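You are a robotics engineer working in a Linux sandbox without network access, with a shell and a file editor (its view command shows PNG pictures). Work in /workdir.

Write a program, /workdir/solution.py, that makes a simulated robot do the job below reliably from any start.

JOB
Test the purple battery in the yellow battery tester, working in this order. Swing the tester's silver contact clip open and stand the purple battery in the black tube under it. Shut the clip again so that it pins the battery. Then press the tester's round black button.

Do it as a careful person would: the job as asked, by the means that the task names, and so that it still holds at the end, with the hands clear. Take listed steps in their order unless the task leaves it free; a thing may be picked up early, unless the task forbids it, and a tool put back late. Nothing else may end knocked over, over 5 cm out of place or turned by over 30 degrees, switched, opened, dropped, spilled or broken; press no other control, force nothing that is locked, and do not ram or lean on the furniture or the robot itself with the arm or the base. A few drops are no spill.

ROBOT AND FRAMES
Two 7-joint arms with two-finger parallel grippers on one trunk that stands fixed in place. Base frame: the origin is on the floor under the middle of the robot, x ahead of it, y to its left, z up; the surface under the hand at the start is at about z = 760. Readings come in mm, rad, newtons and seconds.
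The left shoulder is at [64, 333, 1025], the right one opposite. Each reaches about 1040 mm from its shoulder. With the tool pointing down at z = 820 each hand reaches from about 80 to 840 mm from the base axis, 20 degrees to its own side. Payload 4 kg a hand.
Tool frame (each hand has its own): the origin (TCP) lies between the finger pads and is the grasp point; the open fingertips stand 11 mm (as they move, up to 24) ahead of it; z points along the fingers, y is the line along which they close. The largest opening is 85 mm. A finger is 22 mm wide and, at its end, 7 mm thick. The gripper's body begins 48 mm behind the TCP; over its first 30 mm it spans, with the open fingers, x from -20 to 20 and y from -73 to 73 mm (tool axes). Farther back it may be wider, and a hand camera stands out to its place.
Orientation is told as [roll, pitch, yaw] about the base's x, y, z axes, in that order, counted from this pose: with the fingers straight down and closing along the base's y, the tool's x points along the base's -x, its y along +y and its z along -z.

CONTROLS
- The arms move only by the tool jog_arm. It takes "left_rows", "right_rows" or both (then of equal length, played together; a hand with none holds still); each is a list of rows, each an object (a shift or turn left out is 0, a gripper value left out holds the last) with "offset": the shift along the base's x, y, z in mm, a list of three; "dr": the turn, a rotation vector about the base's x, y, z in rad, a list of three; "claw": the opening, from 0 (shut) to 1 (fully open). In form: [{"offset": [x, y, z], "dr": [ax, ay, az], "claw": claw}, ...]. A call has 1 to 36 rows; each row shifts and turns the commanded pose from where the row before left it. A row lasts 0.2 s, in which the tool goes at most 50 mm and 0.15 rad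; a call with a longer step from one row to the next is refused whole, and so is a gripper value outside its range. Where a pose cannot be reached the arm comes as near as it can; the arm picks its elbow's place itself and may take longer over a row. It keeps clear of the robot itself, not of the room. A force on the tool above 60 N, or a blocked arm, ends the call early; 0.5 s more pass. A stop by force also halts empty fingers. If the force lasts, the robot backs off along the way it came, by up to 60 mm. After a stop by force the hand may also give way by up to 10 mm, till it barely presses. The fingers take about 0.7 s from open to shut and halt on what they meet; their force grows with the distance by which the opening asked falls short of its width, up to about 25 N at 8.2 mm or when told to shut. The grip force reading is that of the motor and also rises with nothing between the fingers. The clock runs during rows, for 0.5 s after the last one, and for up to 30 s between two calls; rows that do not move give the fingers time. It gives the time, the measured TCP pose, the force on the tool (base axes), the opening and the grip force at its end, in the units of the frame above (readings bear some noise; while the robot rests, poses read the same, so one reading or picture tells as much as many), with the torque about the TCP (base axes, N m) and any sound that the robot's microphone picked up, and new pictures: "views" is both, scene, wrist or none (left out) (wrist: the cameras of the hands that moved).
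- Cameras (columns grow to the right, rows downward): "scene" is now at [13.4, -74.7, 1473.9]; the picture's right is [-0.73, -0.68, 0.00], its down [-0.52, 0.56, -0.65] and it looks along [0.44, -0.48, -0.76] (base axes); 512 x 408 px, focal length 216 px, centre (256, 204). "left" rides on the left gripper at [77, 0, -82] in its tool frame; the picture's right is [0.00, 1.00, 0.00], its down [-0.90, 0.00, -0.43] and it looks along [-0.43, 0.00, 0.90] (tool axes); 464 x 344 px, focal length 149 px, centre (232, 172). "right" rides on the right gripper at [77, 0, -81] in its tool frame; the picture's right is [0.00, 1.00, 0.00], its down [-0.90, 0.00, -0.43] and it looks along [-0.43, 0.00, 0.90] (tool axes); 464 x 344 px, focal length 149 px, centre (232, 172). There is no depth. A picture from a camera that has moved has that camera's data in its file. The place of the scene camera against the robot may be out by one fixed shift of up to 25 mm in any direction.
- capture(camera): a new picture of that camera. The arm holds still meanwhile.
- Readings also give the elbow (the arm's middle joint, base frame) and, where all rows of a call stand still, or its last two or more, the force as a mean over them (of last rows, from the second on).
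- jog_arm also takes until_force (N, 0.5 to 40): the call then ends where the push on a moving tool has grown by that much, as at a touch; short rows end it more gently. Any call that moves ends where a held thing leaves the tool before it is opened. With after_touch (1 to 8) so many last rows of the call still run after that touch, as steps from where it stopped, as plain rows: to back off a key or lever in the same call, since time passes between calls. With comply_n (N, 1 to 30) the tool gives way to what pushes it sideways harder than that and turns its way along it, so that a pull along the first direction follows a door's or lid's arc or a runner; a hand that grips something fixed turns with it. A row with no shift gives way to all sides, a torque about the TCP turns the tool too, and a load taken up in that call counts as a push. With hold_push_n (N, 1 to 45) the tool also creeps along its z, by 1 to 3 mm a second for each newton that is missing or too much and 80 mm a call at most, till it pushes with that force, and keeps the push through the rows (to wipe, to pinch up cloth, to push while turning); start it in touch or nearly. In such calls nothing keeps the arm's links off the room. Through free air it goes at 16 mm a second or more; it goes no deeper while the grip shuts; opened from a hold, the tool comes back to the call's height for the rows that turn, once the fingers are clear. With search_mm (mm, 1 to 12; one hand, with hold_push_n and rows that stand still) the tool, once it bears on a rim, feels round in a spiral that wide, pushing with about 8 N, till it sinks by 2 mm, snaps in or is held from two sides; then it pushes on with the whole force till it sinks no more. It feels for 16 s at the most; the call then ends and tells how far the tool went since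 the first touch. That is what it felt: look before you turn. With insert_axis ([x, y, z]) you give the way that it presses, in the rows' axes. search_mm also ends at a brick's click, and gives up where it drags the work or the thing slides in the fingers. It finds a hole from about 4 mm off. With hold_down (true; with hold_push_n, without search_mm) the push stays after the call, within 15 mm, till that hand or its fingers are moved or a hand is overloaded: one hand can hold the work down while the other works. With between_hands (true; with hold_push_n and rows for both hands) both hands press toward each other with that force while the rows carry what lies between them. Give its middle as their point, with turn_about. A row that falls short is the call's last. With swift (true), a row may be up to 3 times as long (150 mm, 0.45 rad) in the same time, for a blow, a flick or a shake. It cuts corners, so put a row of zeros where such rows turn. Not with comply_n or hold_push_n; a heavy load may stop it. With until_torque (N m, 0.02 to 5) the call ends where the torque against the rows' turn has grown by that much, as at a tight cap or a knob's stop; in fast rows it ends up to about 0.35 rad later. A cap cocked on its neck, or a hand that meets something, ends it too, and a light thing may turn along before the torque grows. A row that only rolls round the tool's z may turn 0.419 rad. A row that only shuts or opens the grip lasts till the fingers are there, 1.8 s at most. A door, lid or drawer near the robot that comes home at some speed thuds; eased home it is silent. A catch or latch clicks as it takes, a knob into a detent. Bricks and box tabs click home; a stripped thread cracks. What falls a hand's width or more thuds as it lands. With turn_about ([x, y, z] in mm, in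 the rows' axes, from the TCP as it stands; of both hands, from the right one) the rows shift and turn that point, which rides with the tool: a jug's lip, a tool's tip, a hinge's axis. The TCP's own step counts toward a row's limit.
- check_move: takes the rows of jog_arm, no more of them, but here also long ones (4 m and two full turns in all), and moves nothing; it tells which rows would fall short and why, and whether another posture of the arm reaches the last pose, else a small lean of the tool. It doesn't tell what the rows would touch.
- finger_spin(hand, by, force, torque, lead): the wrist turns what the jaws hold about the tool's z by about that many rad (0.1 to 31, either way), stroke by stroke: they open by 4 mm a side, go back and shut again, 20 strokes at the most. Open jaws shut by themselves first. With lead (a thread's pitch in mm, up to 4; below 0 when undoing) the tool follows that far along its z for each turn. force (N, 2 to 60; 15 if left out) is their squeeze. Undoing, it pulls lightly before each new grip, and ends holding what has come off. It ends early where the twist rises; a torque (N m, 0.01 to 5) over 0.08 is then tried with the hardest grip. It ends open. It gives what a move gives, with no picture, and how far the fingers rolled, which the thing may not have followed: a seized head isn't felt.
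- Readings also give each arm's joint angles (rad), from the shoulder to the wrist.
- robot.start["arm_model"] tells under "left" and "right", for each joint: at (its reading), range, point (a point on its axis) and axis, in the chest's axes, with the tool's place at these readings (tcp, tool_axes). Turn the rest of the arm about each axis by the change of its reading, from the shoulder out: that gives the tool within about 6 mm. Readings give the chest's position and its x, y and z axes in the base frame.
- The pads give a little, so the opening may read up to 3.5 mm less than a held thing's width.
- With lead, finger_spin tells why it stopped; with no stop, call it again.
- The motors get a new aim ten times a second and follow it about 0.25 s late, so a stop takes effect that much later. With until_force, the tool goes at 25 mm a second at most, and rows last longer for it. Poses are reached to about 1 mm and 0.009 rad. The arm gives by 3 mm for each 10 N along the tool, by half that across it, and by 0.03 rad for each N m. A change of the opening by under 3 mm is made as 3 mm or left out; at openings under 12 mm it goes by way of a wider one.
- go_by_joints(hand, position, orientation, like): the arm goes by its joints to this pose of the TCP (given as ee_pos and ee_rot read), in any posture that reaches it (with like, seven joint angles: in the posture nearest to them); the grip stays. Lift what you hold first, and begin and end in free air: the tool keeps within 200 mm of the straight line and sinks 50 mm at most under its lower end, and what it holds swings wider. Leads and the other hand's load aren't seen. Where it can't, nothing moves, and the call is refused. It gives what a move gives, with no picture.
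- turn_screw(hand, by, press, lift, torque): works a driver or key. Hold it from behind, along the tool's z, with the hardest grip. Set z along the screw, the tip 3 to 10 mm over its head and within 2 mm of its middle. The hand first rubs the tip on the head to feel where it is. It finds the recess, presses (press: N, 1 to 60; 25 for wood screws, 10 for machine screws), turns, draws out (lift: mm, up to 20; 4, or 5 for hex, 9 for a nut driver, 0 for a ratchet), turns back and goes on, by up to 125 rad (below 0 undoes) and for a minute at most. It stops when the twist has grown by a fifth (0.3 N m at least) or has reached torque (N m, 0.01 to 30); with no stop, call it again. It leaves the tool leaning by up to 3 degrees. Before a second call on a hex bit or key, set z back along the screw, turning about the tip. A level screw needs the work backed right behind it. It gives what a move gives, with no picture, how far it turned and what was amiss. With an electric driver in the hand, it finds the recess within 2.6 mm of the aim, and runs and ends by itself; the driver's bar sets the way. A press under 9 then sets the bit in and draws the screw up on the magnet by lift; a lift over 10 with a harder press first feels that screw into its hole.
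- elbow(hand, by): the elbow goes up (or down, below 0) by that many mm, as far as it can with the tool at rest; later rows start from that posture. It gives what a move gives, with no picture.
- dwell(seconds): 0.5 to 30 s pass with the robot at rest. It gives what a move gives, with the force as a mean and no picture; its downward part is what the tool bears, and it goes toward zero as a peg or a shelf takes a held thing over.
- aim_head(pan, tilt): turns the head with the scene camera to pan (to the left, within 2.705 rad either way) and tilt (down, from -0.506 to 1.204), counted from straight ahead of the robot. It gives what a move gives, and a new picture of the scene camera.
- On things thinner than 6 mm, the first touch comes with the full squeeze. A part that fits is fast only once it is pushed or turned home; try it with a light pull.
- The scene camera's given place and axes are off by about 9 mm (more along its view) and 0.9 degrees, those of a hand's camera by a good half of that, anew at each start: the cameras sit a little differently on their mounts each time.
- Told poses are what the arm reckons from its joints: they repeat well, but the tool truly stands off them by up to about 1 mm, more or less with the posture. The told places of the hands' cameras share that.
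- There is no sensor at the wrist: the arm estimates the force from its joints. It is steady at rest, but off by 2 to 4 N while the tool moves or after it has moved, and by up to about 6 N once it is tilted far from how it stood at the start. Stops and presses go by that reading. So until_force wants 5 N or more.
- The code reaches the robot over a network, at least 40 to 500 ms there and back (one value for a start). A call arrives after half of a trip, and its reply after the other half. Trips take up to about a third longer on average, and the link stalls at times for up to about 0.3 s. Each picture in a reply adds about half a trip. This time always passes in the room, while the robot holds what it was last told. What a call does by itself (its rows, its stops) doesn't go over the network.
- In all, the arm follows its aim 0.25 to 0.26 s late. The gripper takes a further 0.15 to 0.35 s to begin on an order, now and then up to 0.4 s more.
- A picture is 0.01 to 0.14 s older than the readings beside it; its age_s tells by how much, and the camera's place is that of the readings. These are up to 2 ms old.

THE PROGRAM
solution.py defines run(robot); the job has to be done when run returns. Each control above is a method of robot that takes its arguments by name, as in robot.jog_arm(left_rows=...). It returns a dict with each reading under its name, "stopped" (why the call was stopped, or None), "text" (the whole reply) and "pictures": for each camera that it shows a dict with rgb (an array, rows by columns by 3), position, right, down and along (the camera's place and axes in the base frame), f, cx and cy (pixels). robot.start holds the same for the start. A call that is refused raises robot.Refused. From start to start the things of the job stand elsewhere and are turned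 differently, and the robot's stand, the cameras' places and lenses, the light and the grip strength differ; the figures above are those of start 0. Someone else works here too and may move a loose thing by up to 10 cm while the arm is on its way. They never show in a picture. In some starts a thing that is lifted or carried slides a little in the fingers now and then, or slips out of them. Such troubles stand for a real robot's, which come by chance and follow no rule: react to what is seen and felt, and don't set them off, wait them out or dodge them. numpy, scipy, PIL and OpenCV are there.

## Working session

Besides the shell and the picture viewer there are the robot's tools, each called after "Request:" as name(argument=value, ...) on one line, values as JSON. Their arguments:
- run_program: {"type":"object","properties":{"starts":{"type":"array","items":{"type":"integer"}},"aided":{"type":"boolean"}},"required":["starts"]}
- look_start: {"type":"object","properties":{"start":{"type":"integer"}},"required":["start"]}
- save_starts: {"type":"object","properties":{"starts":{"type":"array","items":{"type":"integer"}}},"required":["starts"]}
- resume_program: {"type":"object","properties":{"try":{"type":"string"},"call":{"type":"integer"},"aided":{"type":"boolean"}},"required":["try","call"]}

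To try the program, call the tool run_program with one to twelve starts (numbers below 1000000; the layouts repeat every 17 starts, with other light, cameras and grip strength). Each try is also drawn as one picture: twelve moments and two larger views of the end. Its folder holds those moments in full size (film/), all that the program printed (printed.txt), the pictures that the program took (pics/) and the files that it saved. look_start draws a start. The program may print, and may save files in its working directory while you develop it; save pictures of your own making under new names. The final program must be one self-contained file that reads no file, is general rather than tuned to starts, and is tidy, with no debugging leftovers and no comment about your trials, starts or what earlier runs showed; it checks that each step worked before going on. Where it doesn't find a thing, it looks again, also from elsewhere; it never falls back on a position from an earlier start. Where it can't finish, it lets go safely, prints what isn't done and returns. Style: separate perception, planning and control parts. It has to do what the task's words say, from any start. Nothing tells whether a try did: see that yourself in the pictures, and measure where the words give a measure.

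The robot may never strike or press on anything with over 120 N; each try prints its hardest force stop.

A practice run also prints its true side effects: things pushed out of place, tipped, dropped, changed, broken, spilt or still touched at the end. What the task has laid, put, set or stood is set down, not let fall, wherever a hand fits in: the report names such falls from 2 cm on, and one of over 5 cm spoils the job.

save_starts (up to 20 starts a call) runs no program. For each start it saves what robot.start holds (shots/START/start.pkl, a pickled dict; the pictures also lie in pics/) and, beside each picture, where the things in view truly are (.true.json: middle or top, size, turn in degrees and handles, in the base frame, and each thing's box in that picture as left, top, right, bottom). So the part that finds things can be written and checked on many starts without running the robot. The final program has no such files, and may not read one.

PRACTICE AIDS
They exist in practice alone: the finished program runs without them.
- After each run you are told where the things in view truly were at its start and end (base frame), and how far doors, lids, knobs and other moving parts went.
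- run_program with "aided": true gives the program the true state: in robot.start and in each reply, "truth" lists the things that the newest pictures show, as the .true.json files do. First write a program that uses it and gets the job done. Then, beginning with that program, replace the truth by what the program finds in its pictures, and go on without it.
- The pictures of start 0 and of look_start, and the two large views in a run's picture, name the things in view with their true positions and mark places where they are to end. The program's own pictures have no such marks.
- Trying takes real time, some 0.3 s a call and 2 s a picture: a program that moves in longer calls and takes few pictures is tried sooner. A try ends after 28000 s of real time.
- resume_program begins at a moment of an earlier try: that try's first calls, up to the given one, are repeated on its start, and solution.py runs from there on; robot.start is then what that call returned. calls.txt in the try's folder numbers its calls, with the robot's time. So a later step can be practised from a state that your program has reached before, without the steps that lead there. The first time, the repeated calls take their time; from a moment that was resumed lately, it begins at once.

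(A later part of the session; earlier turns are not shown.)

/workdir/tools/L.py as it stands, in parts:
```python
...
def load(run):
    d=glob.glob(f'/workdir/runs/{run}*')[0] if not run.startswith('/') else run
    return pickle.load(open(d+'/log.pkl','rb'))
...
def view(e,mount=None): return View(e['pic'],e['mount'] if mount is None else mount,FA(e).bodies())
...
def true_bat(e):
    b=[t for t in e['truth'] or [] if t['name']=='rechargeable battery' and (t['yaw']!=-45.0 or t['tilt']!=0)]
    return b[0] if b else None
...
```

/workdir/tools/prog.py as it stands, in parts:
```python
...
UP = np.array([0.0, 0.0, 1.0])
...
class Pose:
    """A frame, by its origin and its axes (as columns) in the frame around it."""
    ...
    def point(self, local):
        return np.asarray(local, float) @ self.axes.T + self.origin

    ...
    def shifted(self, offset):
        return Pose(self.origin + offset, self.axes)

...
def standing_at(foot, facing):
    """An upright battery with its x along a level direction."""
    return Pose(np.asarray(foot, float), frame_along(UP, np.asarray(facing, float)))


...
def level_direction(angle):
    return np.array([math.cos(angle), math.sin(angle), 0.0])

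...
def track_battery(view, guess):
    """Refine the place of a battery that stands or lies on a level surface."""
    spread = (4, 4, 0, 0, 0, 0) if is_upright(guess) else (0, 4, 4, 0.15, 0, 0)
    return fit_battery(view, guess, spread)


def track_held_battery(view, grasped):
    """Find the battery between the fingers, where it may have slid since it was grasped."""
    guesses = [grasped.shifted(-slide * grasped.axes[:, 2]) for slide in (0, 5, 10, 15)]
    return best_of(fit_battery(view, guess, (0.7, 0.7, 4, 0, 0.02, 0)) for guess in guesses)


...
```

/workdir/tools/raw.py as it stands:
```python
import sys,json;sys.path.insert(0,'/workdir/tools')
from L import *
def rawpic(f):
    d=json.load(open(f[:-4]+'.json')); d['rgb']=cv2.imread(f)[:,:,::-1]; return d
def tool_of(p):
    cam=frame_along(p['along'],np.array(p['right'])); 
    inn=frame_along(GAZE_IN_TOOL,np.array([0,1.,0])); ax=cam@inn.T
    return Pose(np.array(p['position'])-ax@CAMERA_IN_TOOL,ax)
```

View /workdir/out/sheet.png

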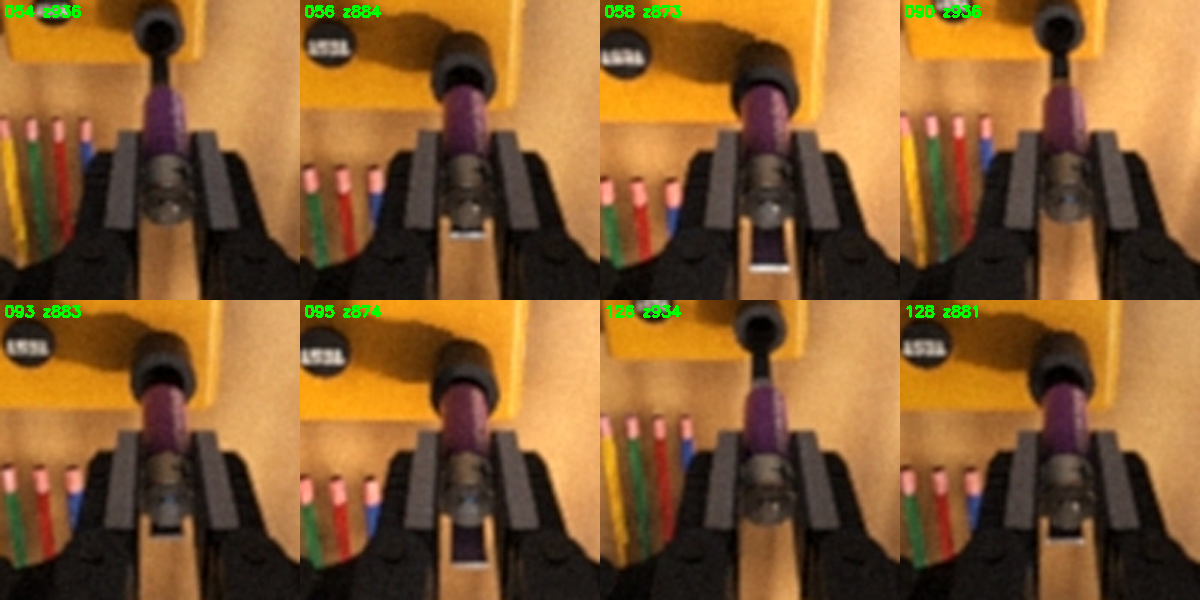

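```bash
cd /workdir && export OMP_NUM_THREADS=1 OPENBLAS_NUM_THREADS=1 && cat > tools/t7.py <<'EOF'
import sys;sys.path.insert(0,'/workdir/tools')
from raw import *
rng=np.random.default_rng(0)
cases=[]
for d in sorted(sum((glob.glob(f'/workdir/runs/{a}*') for a in ('011','012','013','018')),[])):
    L,C=load(d); g0=None; fb=[e for e in L if 'follow_battery' in e['tag']]
    G=standing_at((*fb[-1]['tool'][0][:2],fb[-1]['desk']),(1,0,0))
    for e in fb[-3:]: cases.append(('desk',e,G,true_bat(e)))
    for e in L:
        if 'line_up' in e['tag']:
            g0=g0 or e['grip']; cases.append(('held',e,Pose(*e['tool'])@Pose(*g0),true_bat(e)))
k=float(sys.argv[1])
for gain in ((1,1,1),(1.08,1,0.85),(0.9,1,1.12)):
    R={'desk':[],'held':[],'false':[],'ed':[],'eh':[]}
    for kind,e,G,b in cases:
        e=dict(e,pic=dict(e['pic'],rgb=np.clip(e['pic']['rgb']*np.array(gain),0,255))); v=view(e); v.battery_edges=v.battery_edges+k*v.sleeve_edges
        if kind=='desk':
            f=track_battery(v,G.shifted(level_direction(rng.uniform(0,6.3))*1.5)); R['false'].append(track_battery(v,G.shifted(level_direction(rng.uniform(0,6.3))*rng.uniform(14,30))).support)
        else: f=track_held_battery(v,G)
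        R[kind].append(f.support)
        if b: R['e'+kind[0]].append(f.pose.point(UP*25)-b['centre'])
    print(k,gain,'desk',np.percentile(R['desk'],(0,3,10,50)),'held',np.percentile(R['held'],(0,3,10,50)),'false',np.sort(R['false'])[-3:],'err',np.sqrt((np.array(R['ed'])[:,:2]**2).sum(1).mean()).round(2),np.array(R['eh']).mean(0),np.array(R['eh']).std(0))
EOF
(python tools/t7.py 0; python tools/t7.py 0.5) > /tmp/o1 & (python tools/t7.py 1; python tools/t7.py 2) > /tmp/o2; wait; cat /tmp/o1 /tmp/o2
```

```text
0.0 (1, 1, 1) desk [0.6  0.77 0.85 0.96] held [0.3  0.53 0.61 0.77] false [0.38 0.42 0.42] err 1.11 [-0.15  0.8   0.19] [0.8  0.69 0.84]
0.0 (1.08, 1, 0.85) desk [0.69 0.79 0.85 0.96] held [0.25 0.29 0.37 0.53] false [0.42 0.42 0.46] err 1.01 [-0.04  0.72  0.57] [0.78 0.75 0.78]
0.0 (0.9, 1, 1.12) desk [0.4  0.71 0.75 0.88] held [0.6  0.66 0.68 0.82] false [0.38 0.4  0.5 ] err 1.26 [-0.18  0.76  0.25] [0.77 0.66 0.77]
0.5 (1, 1, 1) desk [0.62 0.75 0.88 0.96] held [0.44 0.59 0.65 0.8 ] false [0.35 0.35 0.42] err 1.11 [-0.15  0.8   0.19] [0.77 0.62 0.84]
0.5 (1.08, 1, 0.85) desk [0.73 0.79 0.85 0.96] held [0.26 0.36 0.51 0.7 ] false [0.4  0.42 0.54] err 1.02 [-0.1   0.84  0.38] [0.81 0.72 0.71]
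0.5 (0.9, 1, 1.12) desk [0.4  0.73 0.81 0.9 ] held [0.62 0.68 0.72 0.84] false [0.4  0.42 0.5 ] err 1.24 [-0.18  0.78  0.27] [0.76 0.64 0.73]
1.0 (1, 1, 1) desk [0.71 0.73 0.88 0.96] held [0.49 0.64 0.67 0.82] false [0.35 0.38 0.42] err 1.11 [-0.16  0.78  0.24] [0.76 0.62 0.79]
1.0 (1.08, 1, 0.85) desk [0.71 0.77 0.81 0.92] held [0.39 0.49 0.58 0.74] false [0.29 0.4  0.54] err 1.03 [-0.15  0.84  0.34] [0.78 0.73 0.83]
1.0 (0.9, 1, 1.12) desk [0.4  0.73 0.81 0.92] held [0.57 0.7  0.72 0.86] false [0.4  0.4  0.42] err 1.23 [-0.17  0.78  0.22] [0.76 0.65 0.75]
2.0 (1, 1, 1) desk [0.62 0.75 0.88 0.94] held [0.54 0.62 0.68 0.83] false [0.31 0.33 0.35] err 1.12 [-0.19  0.74  0.36] [0.75 0.62 0.7 ]
2.0 (1.08, 1, 0.85) desk [0.6  0.71 0.77 0.88] held [0.4  0.56 0.64 0.8 ] false [0.38 0.4  0.79] err 1.06 [-0.22  0.77  0.5 ] [0.79 0.69 0.84]
2.0 (0.9, 1, 1.12) desk [0.46 0.75 0.84 0.92] held [0.64 0.67 0.73 0.86] false [0.42 0.42 0.44] err 1.2 [-0.19  0.73  0.32] [0.76 0.64 0.75]
```

```bash
cd /workdir && ls && ls tools && wc -l src/* && cat tools/build.sh && cat src/a_head.py && cat src/b_perception.py
```

```text
out
pics
runs
shots
solution.py
src
src_v0
src_v1
src_v2
src_v3
start0
tools
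L.py
an.py
an2.py
an3.py
build.sh
calls.py
chk.py
cm.py
dev.py
exp1.py
exp2.py
exp3.py
exp4.py
exp5.py
f_drop.py
f_drop2.py
f_moved.py
f_unwind.py
geo.py
geo2.py
lib.py
mont.py
perc.py
prog.py
raw.py
sheet.py
summ.py
t1.py
t2.py
t3.py
t4.py
t5.py
t6.py
t7.py
zoom.py
  161 src/a_head.py
  340 src/b_perception.py
  221 src/c_planning.py
  423 src/d_control.py
 1145 total
#!/bin/bash
cd /workdir
cat src/a_head.py src/b_perception.py src/c_planning.py src/d_control.py > tools/prog.py
cp tools/prog.py solution.py
if [ "$1" = dev ]; then cat tools/dev.py >> solution.py; fi
if [ -n "$2" ]; then cat $2 >> solution.py; fi
python -c "import ast;ast.parse(open('solution.py').read())"
"""Test the purple battery in the yellow battery tester, with the right arm.

The hand opens the tester's clip by turning about its hinge, stands the battery in the
tube, swings the clip shut and presses the button. All places come from the hand's camera,
whose mounting is first calibrated on the tester itself. Lengths are in mm, angles in rad.
"""

import math
from contextlib import suppress
from dataclasses import dataclass
from itertools import product

import cv2
import numpy as np
from scipy.ndimage import map_coordinates
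from scipy.spatial import ConvexHull
from scipy.spatial.transform import Rotation

# ======================================================================================
# Shapes of the things and of the hand
# ======================================================================================

UP = np.array([0.0, 0.0, 1.0])
DESK_HEIGHT = 760.0

# The tester's frame has its origin on the desk under the box, x from the tube towards
# the button and y towards the clip's post.
BOX_HALF = (55.0, 40.0)
BOX_TOP = 30.0
BOX_ROUNDING = 6.0
TUBE, TUBE_RADIUS, TUBE_TOP = (-30.0, 12.0), 12.2, 54.0
BUTTON, BUTTON_RADIUS, BUTTON_TOP = (25.0, 5.0), 10.2, 34.0
HINGE = np.array([-30.0, 25.0, 81.0])
CLIP_LENGTH, CLIP_WIDTH = 31.0, 10.0
CLIP_OPEN = math.radians(100)

# A battery's own z runs from its flat foot to its cap; the purple sleeve starts at the foot.
BATTERY_RADIUS, BATTERY_LENGTH, SLEEVE_LENGTH = 7.0, 49.0, 37.0

FINGERS_DOWN = np.diag([-1.0, 1.0, -1.0])
FULL_OPENING = 85.0
FINGER_HALF_WIDTH = 11.0
TIP_AHEAD = 24.0
CAMERA_IN_TOOL = np.array([77.0, 0.0, -82.0])
GAZE_IN_TOOL = np.array([-0.43, 0.0, 0.903])


def unit(vector):
    return np.asarray(vector, float) / np.linalg.norm(vector)


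def turn(axis, angle):
    """The matrix of a turn about a unit axis."""
    return Rotation.from_rotvec(np.asarray(axis, float) * angle).as_matrix()


def frame_along(z, x_hint):
    """Axes, as columns, with the given z and with x as near to the hint as can be."""
    z = unit(z)
    x = unit(x_hint - z * np.dot(x_hint, z))
    return np.column_stack([x, np.cross(z, x), z])


def grid(*values):
    """All combinations of the coordinates, one point to a row."""
    return np.array(list(product(*values)), float)


@dataclass(frozen=True)
class Pose:
    """A frame, by its origin and its axes (as columns) in the frame around it."""

    origin: np.ndarray
    axes: np.ndarray

    def point(self, local):
        return np.asarray(local, float) @ self.axes.T + self.origin

    def local(self, point):
        return (np.asarray(point, float) - self.origin) @ self.axes

    def shifted(self, offset):
        return Pose(self.origin + offset, self.axes)

    def nudged(self, offset, rotation):
        """Shifted along, and turned about, its own axes."""
        return self @ Pose(np.asarray(offset, float), turn(rotation, 1.0))

    def inverse(self):
        return Pose(-self.origin @ self.axes, self.axes.T)

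    def __matmul__(self, inner):
        return Pose(self.point(inner.origin), self.axes @ inner.axes)


def clip_frame(angle):
    """The clip in the tester's frame: origin on the hinge, the free end towards -y."""
    return Pose(HINGE, turn((-1, 0, 0), angle))


def clip_corners(angle):
    half = CLIP_WIDTH / 2
    return clip_frame(angle).point(grid((-half, half), (-CLIP_LENGTH, 2), (-2, 1)))


def post_corners():
    half = CLIP_WIDTH / 2
    return HINGE + grid((-half, half), (-3, 2.5), (BOX_TOP - HINGE[2], 0))


def battery_corners():
    around = np.linspace(0, 2 * math.pi, 12, endpoint=False)
    return np.array([(BATTERY_RADIUS * math.cos(a), BATTERY_RADIUS * math.sin(a), z)
                     for a in around for z in (0, BATTERY_LENGTH)])


def mast_bodies():
    """All that may stand on the box, in the tester's frame: post, clip and battery."""
    return [post_corners(), clip_corners(0), clip_corners(CLIP_OPEN),
            battery_corners() + (*TUBE, BOX_TOP)]


def tester_points():
    """Points all over the tester with its clip open, in its own frame."""
    box = grid(np.linspace(-1, 1, 12) * BOX_HALF[0], np.linspace(-1, 1, 9) * BOX_HALF[1],
               (10, BOX_TOP))
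    tube = grid((-10, 0, 10), (-10, 0, 10), [TUBE_TOP]) + (*TUBE, 0)
    mast = HINGE + grid((-5, 5), (-2, 6), np.linspace(-45, CLIP_LENGTH, 10))
    return np.vstack([box, tube, mast])


def tip_ahead(opening):
    return TIP_AHEAD - 13 * (opening / FULL_OPENING) ** 2


def finger_bodies(opening):
    """The fingers and their links as convex bodies in the tool's frame."""
    inner, tip = opening / 2, tip_ahead(opening)
    finger = np.vstack([grid((-11, 11), (inner, inner + 9), [tip]),
                        grid((-12, 12), (inner, inner + 19), (tip - 18, tip - 45))])
    links = np.vstack([grid((-20, 20), (inner, inner + 30), [tip - 45]),
                       grid((-20, 20), (5, 75), [-70])])
    return [body * (1, side, 1) for body in (finger, links) for side in (1, -1)]


def standing_at(foot, facing):
    """An upright battery with its x along a level direction."""
    return Pose(np.asarray(foot, float), frame_along(UP, np.asarray(facing, float)))


def lying_at(place, axis):
    """A battery on its side with its middle over a place and its x up."""
    return Pose(place + UP * BATTERY_RADIUS - axis * BATTERY_LENGTH / 2, frame_along(axis, UP))


def is_upright(battery):
    return battery.axes[2, 2] > 0.7


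def level_direction(angle):
    return np.array([math.cos(angle), math.sin(angle), 0.0])

# ======================================================================================
# Perception
# ======================================================================================

class View:
    """A picture, its camera's pose and the convex bodies known to stand in the way."""

    def __init__(self, picture, mount=np.zeros(6), blockers=()):
        self.rgb = np.asarray(picture["rgb"], np.float32)
        self.focal = picture["f"]
        self.centre = np.array([picture["cx"], picture["cy"]]) - 0.5
        told = Pose(np.asarray(picture["position"], float),
                    frame_along(picture["along"], np.asarray(picture["right"], float)))
        self.camera = told.nudged(mount[:3], mount[3:])
        self.blockers = list(blockers)
        red, green, blue = np.moveaxis(self.rgb, 2, 0)
        self.yellowness = np.clip((np.minimum(red, green / 0.62) - blue) / (red + 20), 0, 1)
        self.purpleness = (np.minimum(red, blue) - green) / (self.rgb.max(axis=2) + 25)
        self.yellow_edges = cv2.GaussianBlur(red - blue, (0, 0), 0.6)
        self.battery_edges = cv2.GaussianBlur(blue - 0.8 * red, (0, 0), 0.6)
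        self.sleeve_edges = cv2.GaussianBlur((red + blue) / 2 - green, (0, 0), 0.6)

    def project(self, points, camera=None):
        local = (camera or self.camera).local(points)
        return local[..., :2] / np.maximum(local[..., 2:], 1.0) * self.focal + self.centre

    def on_level(self, pixels, height):
        """Where the rays through some pixels meet a level plane."""
        rays = np.column_stack([pixels - self.centre, np.full(len(pixels), self.focal)])
        rays = rays @ self.camera.axes.T / self.focal
        drop = height - self.camera.origin[2]
        return self.camera.origin + rays * drop / np.minimum(rays[:, 2:], -0.05)

    def shows(self, pixels, bodies=(), camera=None, margin=1.5):
        """Which pixels lie in the picture and are not covered by a blocker or a body."""
        size = np.array(self.rgb.shape[1::-1])
        seen = ((pixels > 3) & (pixels < size - 4)).all(axis=1)
        for body in [*self.blockers, *bodies]:
            sides = ConvexHull(self.project(body, camera), qhull_options="QJ").equations
            seen &= (pixels @ sides[:, :2].T + sides[:, 2]).max(axis=1) > margin
        return seen

    def sample(self, channel, points):
        pixels = self.project(points)
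        return map_coordinates(channel, [pixels[..., 1], pixels[..., 0]], order=1)


@dataclass(frozen=True)
class Outline:
    """Points on a model's outline in one view.

    The tangents run so that the channel falls off to their right, as the camera sees it.
    """

    camera: Pose
    points: np.ndarray
    tangents: np.ndarray
    weights: np.ndarray


@dataclass(frozen=True)
class Sighting:
    """A fitted pose and the share of its visible outline that the pictures bear out."""

    pose: Pose
    support: float


def best_of(sightings):
    return max(sightings, key=lambda sighting: sighting.support, default=Sighting(None, 0.0))


def find_edges(channel, pixels, normals, reach):
    """How far along each normal the channel falls most steeply, and whether it does."""
    steps = np.arange(-reach - 0.5, reach + 0.51, 0.25)
    probes = pixels[:, None] + steps[None, :, None] * normals[:, None]
    profile = map_coordinates(channel, [probes[..., 1], probes[..., 0]], order=3, mode="nearest")
    fall = profile[:, :-4] - profile[:, 4:]
    peak = fall.argmax(axis=1)
    inner = np.clip(peak, 1, fall.shape[1] - 2)
    before, best, after = (fall[np.arange(len(peak)), inner + k] for k in (-1, 0, 1))
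    offsets = steps[inner + 2] + 0.125 * (before - after) / (before - 2 * best + after - 1e-6)
    return offsets, (peak == inner) & (best > 5)


def fit_outlines(parts, spread, reaches, hiding=lambda x: ()):
    """Robustly fit a model's parameters, which start at zero, to the edges in some views.

    Each part is a view, one of its channels and a function of the view and the parameters
    that gives an Outline. hiding gives the model's own bodies that may cover an outline.
    spread is how far each parameter is expected to stray; 0 fixes it. Returns the
    parameters and, for each part, the share of the visible outline that was found.
    """
    spread = np.asarray(spread, float)
    free = np.flatnonzero(spread)
    x = np.zeros(len(spread))
    for reach in reaches:
        slopes, misses, weights, found = [], [], [], []
        for view, channel, outline in parts:
            shape = outline(view, x)
            pixels = view.project(shape.points, shape.camera)
            along = view.project(shape.points + 0.1 * shape.tangents, shape.camera) - pixels
            normals = along[:, ::-1] * (-1, 1) / (np.linalg.norm(along, axis=1)[:, None] + 1e-9)
            offsets, clear = find_edges(channel, pixels, normals, reach)
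            varied = [outline(view, x + 1e-3 * spread[k] * np.eye(len(x))[k]) for k in free]
            moves = [view.project(other.points, other.camera) - pixels for other in varied]
            slopes.append(np.column_stack([1e3 * (move * normals).sum(1) for move in moves]))
            misses.append(np.where(clear, offsets, 0.0))
            weights.append(shape.weights * view.shows(pixels, hiding(x), shape.camera))
            found.append(clear)
        slope, miss = np.vstack(slopes), np.concatenate(misses)
        weight = np.concatenate(weights) * np.concatenate(found) / 0.5 ** 2
        step = np.zeros(len(free))
        for scale in np.geomspace(reach, 0.25 * reach, 8):
            robust = weight / (1 + ((miss - slope @ step) / scale) ** 2) ** 2
            step = np.linalg.solve(slope.T @ (slope * robust[:, None]) + np.eye(len(free)),
                                   slope.T @ (robust * miss) - x[free] / spread[free])
        x[free] += step * spread[free]
    support = [(w * f * (abs(m - s @ step) < 0.8)).sum() / max(w.sum(), 0.25 * len(w))
               for s, m, w, f in zip(slopes, misses, weights, found)]
    return x, np.array(support)


def facing_arc(eye, middle, radius):
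    """The direction from an upright cylinder to the eye, and half the arc that it sees."""
    towards = eye[:2] - middle
    half = math.acos(min(radius / max(np.linalg.norm(towards), 1e-6), 0.999))
    return math.atan2(towards[1], towards[0]), half


def arc_outline(middle, radius, height, start, sweep, count):
    angles = start + sweep * (np.arange(count) + 0.5) / count
    outward = np.column_stack([np.cos(angles), np.sin(angles), np.zeros(count)])
    return (*middle, height) + radius * outward, np.sign(sweep) * np.cross(UP, outward)


def cylinder_outline(eye, middle, radius, low, high, arc=12, side=6):
    """Points and tangents round the silhouette of an upright cylinder."""
    front, half = facing_arc(eye, middle, radius)
    low_sweep = 2 * half - 2 * math.pi * (eye[2] < low)
    high_sweep = 2 * math.pi * (eye[2] > high) - 2 * half
    pieces = [arc_outline(middle, radius, low, front - half, low_sweep, arc),
              arc_outline(middle, radius, high, front + half, high_sweep, arc)]
    heights = low + (high - low) * (np.arange(side) + 0.5) / side
    for sign in (1, -1):
        base = (*middle, 0) + radius * level_direction(front + sign * half)
        pieces.append((base + np.outer(heights, UP), np.tile(sign * UP, (side, 1))))
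    return [np.vstack(piece) for piece in zip(*pieces)]


def box_outline(eye, count=10):
    """Points and tangents on the box's rounded top edges, and which form its silhouette."""
    points, tangents, clear = [], [], []
    for axis, sign in product((0, 1), (1, -1)):
        outward = sign * np.eye(3)[axis]
        along = np.cross(UP, outward)
        core = outward * (BOX_HALF[axis] - BOX_ROUNDING) + UP * (BOX_TOP - BOX_ROUNDING)
        graze = unit(np.cross(along, eye - core))
        span = np.linspace(-1, 1, count) * (BOX_HALF[1 - axis] - 9)
        points.append(core + BOX_ROUNDING * graze + np.outer(span, along))
        tangents.append(np.tile(along, (count, 1)))
        clear.append(np.full(count, eye @ outward < BOX_HALF[axis] - 3))
    return np.vstack(points), np.vstack(tangents), np.concatenate(clear)


def fit_tester(views, guess, spread, reaches):
    """Fit the tester, and maybe the camera's mounting, to the views.

    The parameters are the tester's shift (3) and turn, the swell of dark shapes by blur,
    and the camera's shift (3) and turn (3). Returns the Sighting and the mounting.
    """
    def pose_at(x):
        return guess.nudged(x[:3], UP * x[3])

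    def outline(view, x):
        pose, camera = pose_at(x), view.camera.nudged(x[5:8], x[8:])
        eye = pose.local(camera.origin)
        tube = cylinder_outline(eye, TUBE, TUBE_RADIUS + x[4], BOX_TOP, TUBE_TOP)
        button = cylinder_outline(eye, BUTTON, BUTTON_RADIUS + x[4], BOX_TOP, BUTTON_TOP, side=1)
        box = box_outline(eye)
        dark = len(tube[0]) + len(button[0])
        return Outline(camera, pose.point(np.vstack([tube[0], button[0], box[0]])),
                       np.vstack([-tube[1], -button[1], box[1]]) @ pose.axes.T,
                       np.concatenate([np.ones(dark), 0.2 * box[2]]))

    x, support = fit_outlines([(view, view.yellow_edges, outline) for view in views], spread,
                              reaches, lambda x: map(pose_at(x).point, mast_bodies()))
    return Sighting(pose_at(x), support.min()), x[5:]


def track_tester(view, guess, height_spread=0.0):
    """Refine the tester's place on the desk from a guess that is a few mm off."""
    spread = [10, 10, height_spread, 0.2, 0.3] + [0] * 6
    return fit_tester([view], guess, spread, (5, 3, 2, 2))[0]


def calibrate(views, guess):
    """The tester and the error of the camera's told pose, from views taken all round it."""
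    spread = [15, 15, 15, 0.2, 0.3] + [5] * 3 + [0.008] * 3
    return fit_tester(views, guess, spread, (9, 7, 5, 4, 3, 2, 2, 2))


def tester_template(yaw, cell):
    """The tester's top as a zero-mean pattern: yellow, with two holes and a plain border."""
    span = np.arange(-90, 91, cell)
    local = grid(span, span, [0]) @ turn(UP, yaw)
    outside = (abs(local[:, :2]) - BOX_HALF).max(axis=1)
    holes = np.minimum(*(np.linalg.norm(local[:, :2] - spot, axis=1) for spot in (TUBE, BUTTON)))
    yellow, hole = (outside < -2) & (holes > 14), holes < 10
    border = (outside > 2) & (outside < 16)
    pattern = yellow / yellow.sum() - 0.5 * hole / hole.sum() - 0.5 * border / border.sum()
    return pattern.reshape(len(span), len(span)).astype(np.float32)


def detect_tester(view, desk, height_spread=0.0, cell=3.0):
    """Search a whole view for the tester standing on the desk."""
    xs, ys = np.arange(-200, 1100, cell), np.arange(-1100, 400, cell)
    plane = np.stack(np.meshgrid(xs, ys, [desk + BOX_TOP], indexing="ij"), axis=-1)[:, :, 0]
    top_view = view.sample(view.yellowness ** 3, plane)
    candidates = []
    for yaw in np.radians(np.arange(0, 360, 10)):
        match = cv2.filter2D(top_view, -1, tester_template(yaw, cell))
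        row, column = np.unravel_index(match.argmax(), match.shape)
        pose = Pose(np.array([xs[row], ys[column], desk]), turn(UP, yaw))
        candidates.append((match[row, column], pose))
    candidates.sort(key=lambda candidate: -candidate[0])
    return best_of(track_tester(view, pose, height_spread) for _, pose in candidates[:4])


def clip_covers_tube(view, tester):
    """From above and behind the post: whether the clip's free end hides the yellow top."""
    def yellowness(across):
        patch = clip_frame(0).point(grid(across, np.linspace(-28, -22, 5), [0]))
        return np.median(view.sample(view.yellowness, tester.point(patch)))

    return yellowness((-2, 0, 2)) < 0.65 * yellowness((12, 15, 18))


def battery_in_tube(view, tester):
    """From the side away from the post: whether purple shows just above the tube's rim."""
    front = grid(TUBE[0] + np.arange(-3, 4), [TUBE[1] - BATTERY_RADIUS],
                 TUBE_TOP + np.arange(0, 14))
    return np.percentile(view.sample(view.purpleness, tester.point(front)), 70) > 0.12


def purple_patches(view, desk):
    """The purple patches of about a battery's size, as a score and pixels, the best first."""
    strength = cv2.GaussianBlur(view.purpleness, (0, 0), 0.7)
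    count, labels = cv2.connectedComponents((strength > 0.10).astype(np.uint8))
    patches = []
    for label in range(1, count):
        rows, columns = np.nonzero(labels == label)
        values = strength[rows, columns]
        pixels = np.column_stack([columns, rows])[values > 0.5 * values.max()]
        distance = view.camera.local(view.on_level(pixels, desk))[:, 2].mean()
        area = len(pixels) * (distance / view.focal) ** 2
        score = values.max() ** 2 * min(len(pixels), 30)
        if area < 2500 and distance < 1200 and score > 0.15:
            patches.append((score, pixels))
    return sorted(patches, key=lambda patch: -patch[0])


def patch_place(view, pixels, level):
    """Where a purple patch is, if it is the sleeve of a battery standing on a level."""
    return view.on_level(pixels, level + 0.45 * SLEEVE_LENGTH).mean(axis=0)


def fit_battery(view, guess, spread, reaches=(4, 3, 2, 2)):
    """Fit the battery; spread holds for shifts and turns in the guess's own axes."""
    middle = Pose(UP * BATTERY_LENGTH / 2, np.eye(3))

    def pose_at(x):
        return (guess @ middle).nudged(x[:3], x[3:6]) @ middle.inverse()

    def placed(pose, points, tangents):
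        return Outline(view.camera, pose.point(points), tangents @ pose.axes.T,
                       np.ones(len(points)))

    def silhouette(view, x):
        pose, swell = pose_at(x), x[6]
        return placed(pose, *cylinder_outline(pose.local(view.camera.origin), (0, 0),
                                              BATTERY_RADIUS + swell, -swell,
                                              BATTERY_LENGTH + swell, arc=8, side=10))

    def sleeve_end(view, x):
        pose = pose_at(x)
        front, half = facing_arc(pose.local(view.camera.origin), (0, 0), BATTERY_RADIUS)
        return placed(pose, *arc_outline((0, 0), BATTERY_RADIUS, SLEEVE_LENGTH,
                                         front + half / 2, -half, 6))

    parts = [(view, view.battery_edges, silhouette), (view, view.sleeve_edges, sleeve_end)]
    x, support = fit_outlines(parts, [*spread, 0.3], reaches)
    sleeve = pose_at(x).point(grid((-3, 0, 3), (-3, 0, 3), np.linspace(4, 24, 6)))
    lacks_green = view.sample(view.sleeve_edges / (view.rgb.max(axis=2) + 25), sleeve)
    return Sighting(pose_at(x),
                    np.average(support, weights=(3, 1)) * (np.percentile(lacks_green, 70) > 0.07))


def track_battery(view, guess):
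    """Refine the place of a battery that stands or lies on a level surface."""
    spread = (4, 4, 0, 0, 0, 0) if is_upright(guess) else (0, 4, 4, 0.15, 0, 0)
    return fit_battery(view, guess, spread)


def track_held_battery(view, grasped):
    """Find the battery between the fingers, where it may have slid since it was grasped."""
    guesses = [grasped.shifted(-slide * grasped.axes[:, 2]) for slide in (0, 5, 10, 15)]
    return best_of(fit_battery(view, guess, (0.7, 0.7, 4, 0, 0.02, 0)) for guess in guesses)


def detect_battery(view, tester, near):
    """Search round a place for the battery, standing or lying on the desk or on the tester."""
    desk = tester.origin[2]
    patches = [pixels for _, pixels in purple_patches(view, desk)
               if np.linalg.norm(patch_place(view, pixels, desk) - near) < 140]
    guesses = []
    for pixels, level in product(patches[:3], (desk, desk + BOX_TOP)):
        foot = patch_place(view, pixels, level)
        if level > desk and (abs(tester.local(foot)[:2]) > np.add(BOX_HALF, 10)).any():
            continue
        guesses.append(standing_at((*foot[:2], level), (1, 0, 0)))
        sleeve = view.on_level(pixels, level + BATTERY_RADIUS)
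        middle = sleeve.mean(axis=0)
        along = np.linalg.svd(sleeve[:, :2] - middle[:2], full_matrices=False)[2][0]
        for axis in (np.append(along, 0), np.append(-along, 0)):
            place = middle + axis * (BATTERY_LENGTH - SLEEVE_LENGTH) / 2 - UP * BATTERY_RADIUS
            guesses.append(lying_at(place, axis))
    return best_of(track_battery(view, guess) for guess in guesses)


def clutter_points(view, battery, tester):
    """Points at a low thing's height wherever the desk near the battery shows another colour."""
    span = np.arange(-240, 241, 8)
    points = grid(span, span, [30]) + (*battery.origin[:2], tester.origin[2])
    known = [battery.point(battery_corners()), tester.point(tester_points())]
    points = points[view.shows(view.project(points), known, margin=3)
                    & (view.camera.local(points)[:, 2] > 20)]
    colour = view.sample(view.yellowness, points)
    return points[abs(colour - np.median(colour)) > 0.25] + 20 * UP
```

```bash
cd /workdir && cat src/c_planning.py
```

```text
# ======================================================================================
# Planning
# ======================================================================================

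FRONT = math.pi / 2
TRAVEL_HEIGHT = 175.0
PARKING_HEIGHT = 260.0
WORKING_OPENING = 30.0
GRIP_HEIGHT = 29.0

# Heading and tilt of the hand, in the tester's frame, for looks at the tester.
OVERHEAD_LOOK = (FRONT, math.radians(40))
FRONT_LOOK = (FRONT, math.radians(-15))
CALIBRATION_LOOKS = ((FRONT - math.radians(55), 0.0), (FRONT + math.radians(85), 0.0),
                     OVERHEAD_LOOK, FRONT_LOOK)


def stance(heading, tilt=0.0):
    """Tool axes with a level closing line; tilt swings the fingers to the camera's side."""
    return turn(UP, heading) @ turn((0, 1, 0), tilt) @ FINGERS_DOWN


def heading_of(axes):
    return math.atan2(-axes[0, 1], axes[1, 1])


def wrapped(angle):
    return (angle + math.pi) % (2 * math.pi) - math.pi


def turn_between(start, goal):
    return Rotation.from_matrix(goal.axes @ start.axes.T).as_rotvec()


def at_least(pose, level):
    return pose.shifted(UP * max(level - pose.origin[2], 0.0))


def route(start, goal, level, neutral_heading):
    """Up to a level, across and down. Wide turns are made upright and spare the end stops."""
    first, last = at_least(start, level), at_least(goal, level)
    twists = [wrapped(heading_of(pose.axes) - neutral_heading) for pose in (start, goal)]
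    if abs(twists[1] - twists[0]) < 1.2:
        return [first, last, goal]
    places = np.linspace(first.origin, last.origin, 3) + 20 * UP
    turning = [Pose(place, stance(neutral_heading + twist))
               for place, twist in zip(places, np.linspace(*twists, 3))]
    return [first, *turning, last, goal]


def rows_along(start, poses, step, turn_step=0.13):
    """Rows for straight moves from pose to pose."""
    rows = []
    for before, after in zip([start, *poses], poses):
        offset, rotation = after.origin - before.origin, turn_between(before, after)
        count = math.ceil(max(np.linalg.norm(offset) / step, np.linalg.norm(rotation) / turn_step))
        rows += [{"offset": (offset / count).tolist(), "dr": (rotation / count).tolist()}
                 for _ in range(count)]
    return rows or [{"offset": [0.0, 0.0, 0.0]}]


def viewpoint(target, axes, distance):
    """The tool's pose that puts a target in the middle of the camera's picture."""
    return Pose(target - axes @ (CAMERA_IN_TOOL + distance * GAZE_IN_TOOL), axes)


def tester_viewpoint(heading, tilt):
    return viewpoint(np.array([-5.0, 8.0, 45.0]), stance(heading, tilt), 210)


def battery_viewpoint(place, heading):
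    return viewpoint(place, stance(heading), 255).nudged((10, 0, 0), np.zeros(3))


def lookouts(home):
    """High places from which the hand's camera sees the desk all round."""
    return [Pose(home.origin + (*shift, -60), turn(UP, heading) @ home.axes)
            for shift in ((0, 0), (-40, 140), (-140, 0))
            for heading in (0, math.pi / 2, math.pi)]


@dataclass(frozen=True)
class Swing:
    """How to pinch the clip by its edges (in the tester's frame) and how far to turn it."""

    grasp: Pose
    angle: float


def clip_swing(angle, along, under, tilt, goal):
    """Put the pads' outer corner so far along and under the clip, clear of its post."""
    axes = stance(FRONT, tilt)
    corner = clip_frame(angle).point((0, -along, -under))
    return Swing(Pose(corner - axes @ (FINGER_HALF_WIDTH, 0, TIP_AHEAD), axes), goal - angle)


OPENING_SWING = clip_swing(0, 22, 8, math.radians(-40), math.radians(98))
SHUTTING_SWING = clip_swing(math.radians(98), 25, 8, math.radians(58), math.radians(12))


def fingertips_on(spot):
    """The upright tool with its shut fingertips on a spot of the tester."""
    return Pose(np.asarray(spot, float) + UP * TIP_AHEAD, stance(FRONT))


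CLIP_PRESS = fingertips_on((TUBE[0], TUBE[1] - 6, HINGE[2] + 1))
BUTTON_PRESS = fingertips_on((*BUTTON, BUTTON_TOP))


def hand_boxes(opening):
    """The hand as boxes in the tool's frame, each by its middle and its half sizes."""
    half = opening / 2
    middles = [(0, 0, 15), (0, 0, -4), (0, 0, -25), (0, 0, -56), (0, 0, -216), (65, 0, -94)]
    sizes = [(11, half + 8, 9), (12, half + 16, 10), (20, half + 35, 11), (20, 75, 20),
             (45, 75, 150), (30, 60, 26)]
    return np.array(middles, float), np.array(sizes, float)


def hand_distances(tool, opening, points):
    """How far each point is from the hand."""
    middles, sizes = hand_boxes(opening)
    outside = np.maximum(abs(tool.local(points)[:, None] - middles) - sizes, 0)
    return np.linalg.norm(outside, axis=2).min(axis=1)


@dataclass(frozen=True)
class Grasp:
    """The tool's pose in the battery's frame, and the width of what the jaws then hold."""

    tool: Pose
    thickness: float = 2 * BATTERY_RADIUS

    @property
    def opening(self):
        return self.thickness + 16


def slanted_grasp(slant=math.radians(50)):
    """Nip a lying battery's cap end, so that the hand can turn it upright into the tube."""
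    axes = frame_along((-math.cos(slant), 0, -math.sin(slant)), np.eye(3)[0])
    corner = np.array([2 - BATTERY_RADIUS, 0, 41.5])
    return Grasp(Pose(corner - axes @ (-FINGER_HALF_WIDTH, 0, TIP_AHEAD), axes))


def flat_grasps():
    """Ways to take a lying battery from straight above: across it, or by its two ends."""
    across = [((0, 0, 1), (0, along), 2 * BATTERY_RADIUS) for along in (25, 12, 38)]
    by_ends = [((0, 1, 0), (aside, 25), BATTERY_LENGTH + 1) for aside in (-7, 7)]
    return [Grasp(Pose(np.array([2.5 - BATTERY_RADIUS + tip_ahead(thickness), *place]),
                       frame_along((-1, 0, 0), side * np.array(facing, float))), thickness)
            for facing, place, thickness in across + by_ends for side in (1, -1)]


UPRIGHT_GRASP = Grasp(Pose(UP * (GRIP_HEIGHT + TIP_AHEAD), frame_along(-UP, np.eye(3)[0])))
SLANTED_GRASP = slanted_grasp()


@dataclass(frozen=True)
class Surroundings:
    """What limits the hand near the battery: the tester, other things and the wrist."""

    tester: Pose
    clutter: np.ndarray
    neutral_heading: float

    def room(self, battery, grasp):
        points = self.tester.point(tester_points())
        return hand_distances(battery @ grasp.tool, grasp.opening, points).min()

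    def crowding(self, battery, grasp):
        near = hand_distances(battery @ grasp.tool, grasp.opening, self.clutter) < 8
        return min(near.sum(), 40) / 4

    def wrist_strain(self, battery, grasp):
        """Grows near the wrist's end stops, and where fingers leaning outward straighten it."""
        axes = battery.axes @ grasp.tool.axes
        twist = wrapped(heading_of(axes) - self.neutral_heading)
        outward = -axes[:, 2] @ level_direction(self.neutral_heading)
        return 30 * (max(abs(twist) - 2.5, 0) + max(abs(outward) - 0.4, 0))

    def cost(self, battery, grasp):
        room = self.room(battery, grasp)
        return (20 * (room < 1) - min(room, 15) + self.crowding(battery, grasp)
                + self.wrist_strain(battery, grasp))

    def facings(self, battery):
        """A standing battery's frame turned all ways, the best one to grasp first."""
        front = -self.tester.axes[:, 1]
        turned = [standing_at(battery.origin, turn(UP, angle) @ front)
                  for angle in np.radians(np.arange(0, 360, 10))]
        return sorted(turned, key=lambda pose: self.cost(pose, UPRIGHT_GRASP)
                      + np.linalg.norm(pose.axes[:, 0] - front))

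    def beds(self, battery):
        """Places to lay the battery from which the slanted grasp has room, the best first."""
        middle = self.tester.local(battery.point(UP * BATTERY_LENGTH / 2)) * (1, 1, 0)
        spots = [spot for spot in (middle, (0, 110, 0), (0, -110, 0))
                 if (np.abs(spot[:2]) - BOX_HALF).max() > 35]
        beds = [self.tester @ lying_at(np.array(spot, float), level_direction(angle))
                for spot in spots for angle in np.radians(np.arange(0, 360, 30))]
        return sorted(beds, key=lambda bed: self.cost(bed, SLANTED_GRASP)
                      + np.linalg.norm(bed.origin - battery.origin) / 100)

    def flat_grasp(self, battery, bed):
        """The best way to carry a lying battery to a bed."""
        return min(flat_grasps(),
                   key=lambda grasp: self.cost(battery, grasp) + self.wrist_strain(bed, grasp))


def grip_on(tool, battery):
    """The held battery in the tool's frame; the jaws centre it on their closing line."""
    held = tool.inverse() @ battery
    off_centre = held.point(UP * BATTERY_LENGTH / 2)[1]
    return held.shifted((0, -off_centre, 0))


def over_tube(tester, grip, height):
    """The tool's pose that holds the battery upright with its foot over the tube."""
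    return tester @ standing_at((*TUBE, height), (0, -1, 0)) @ grip.inverse()
```

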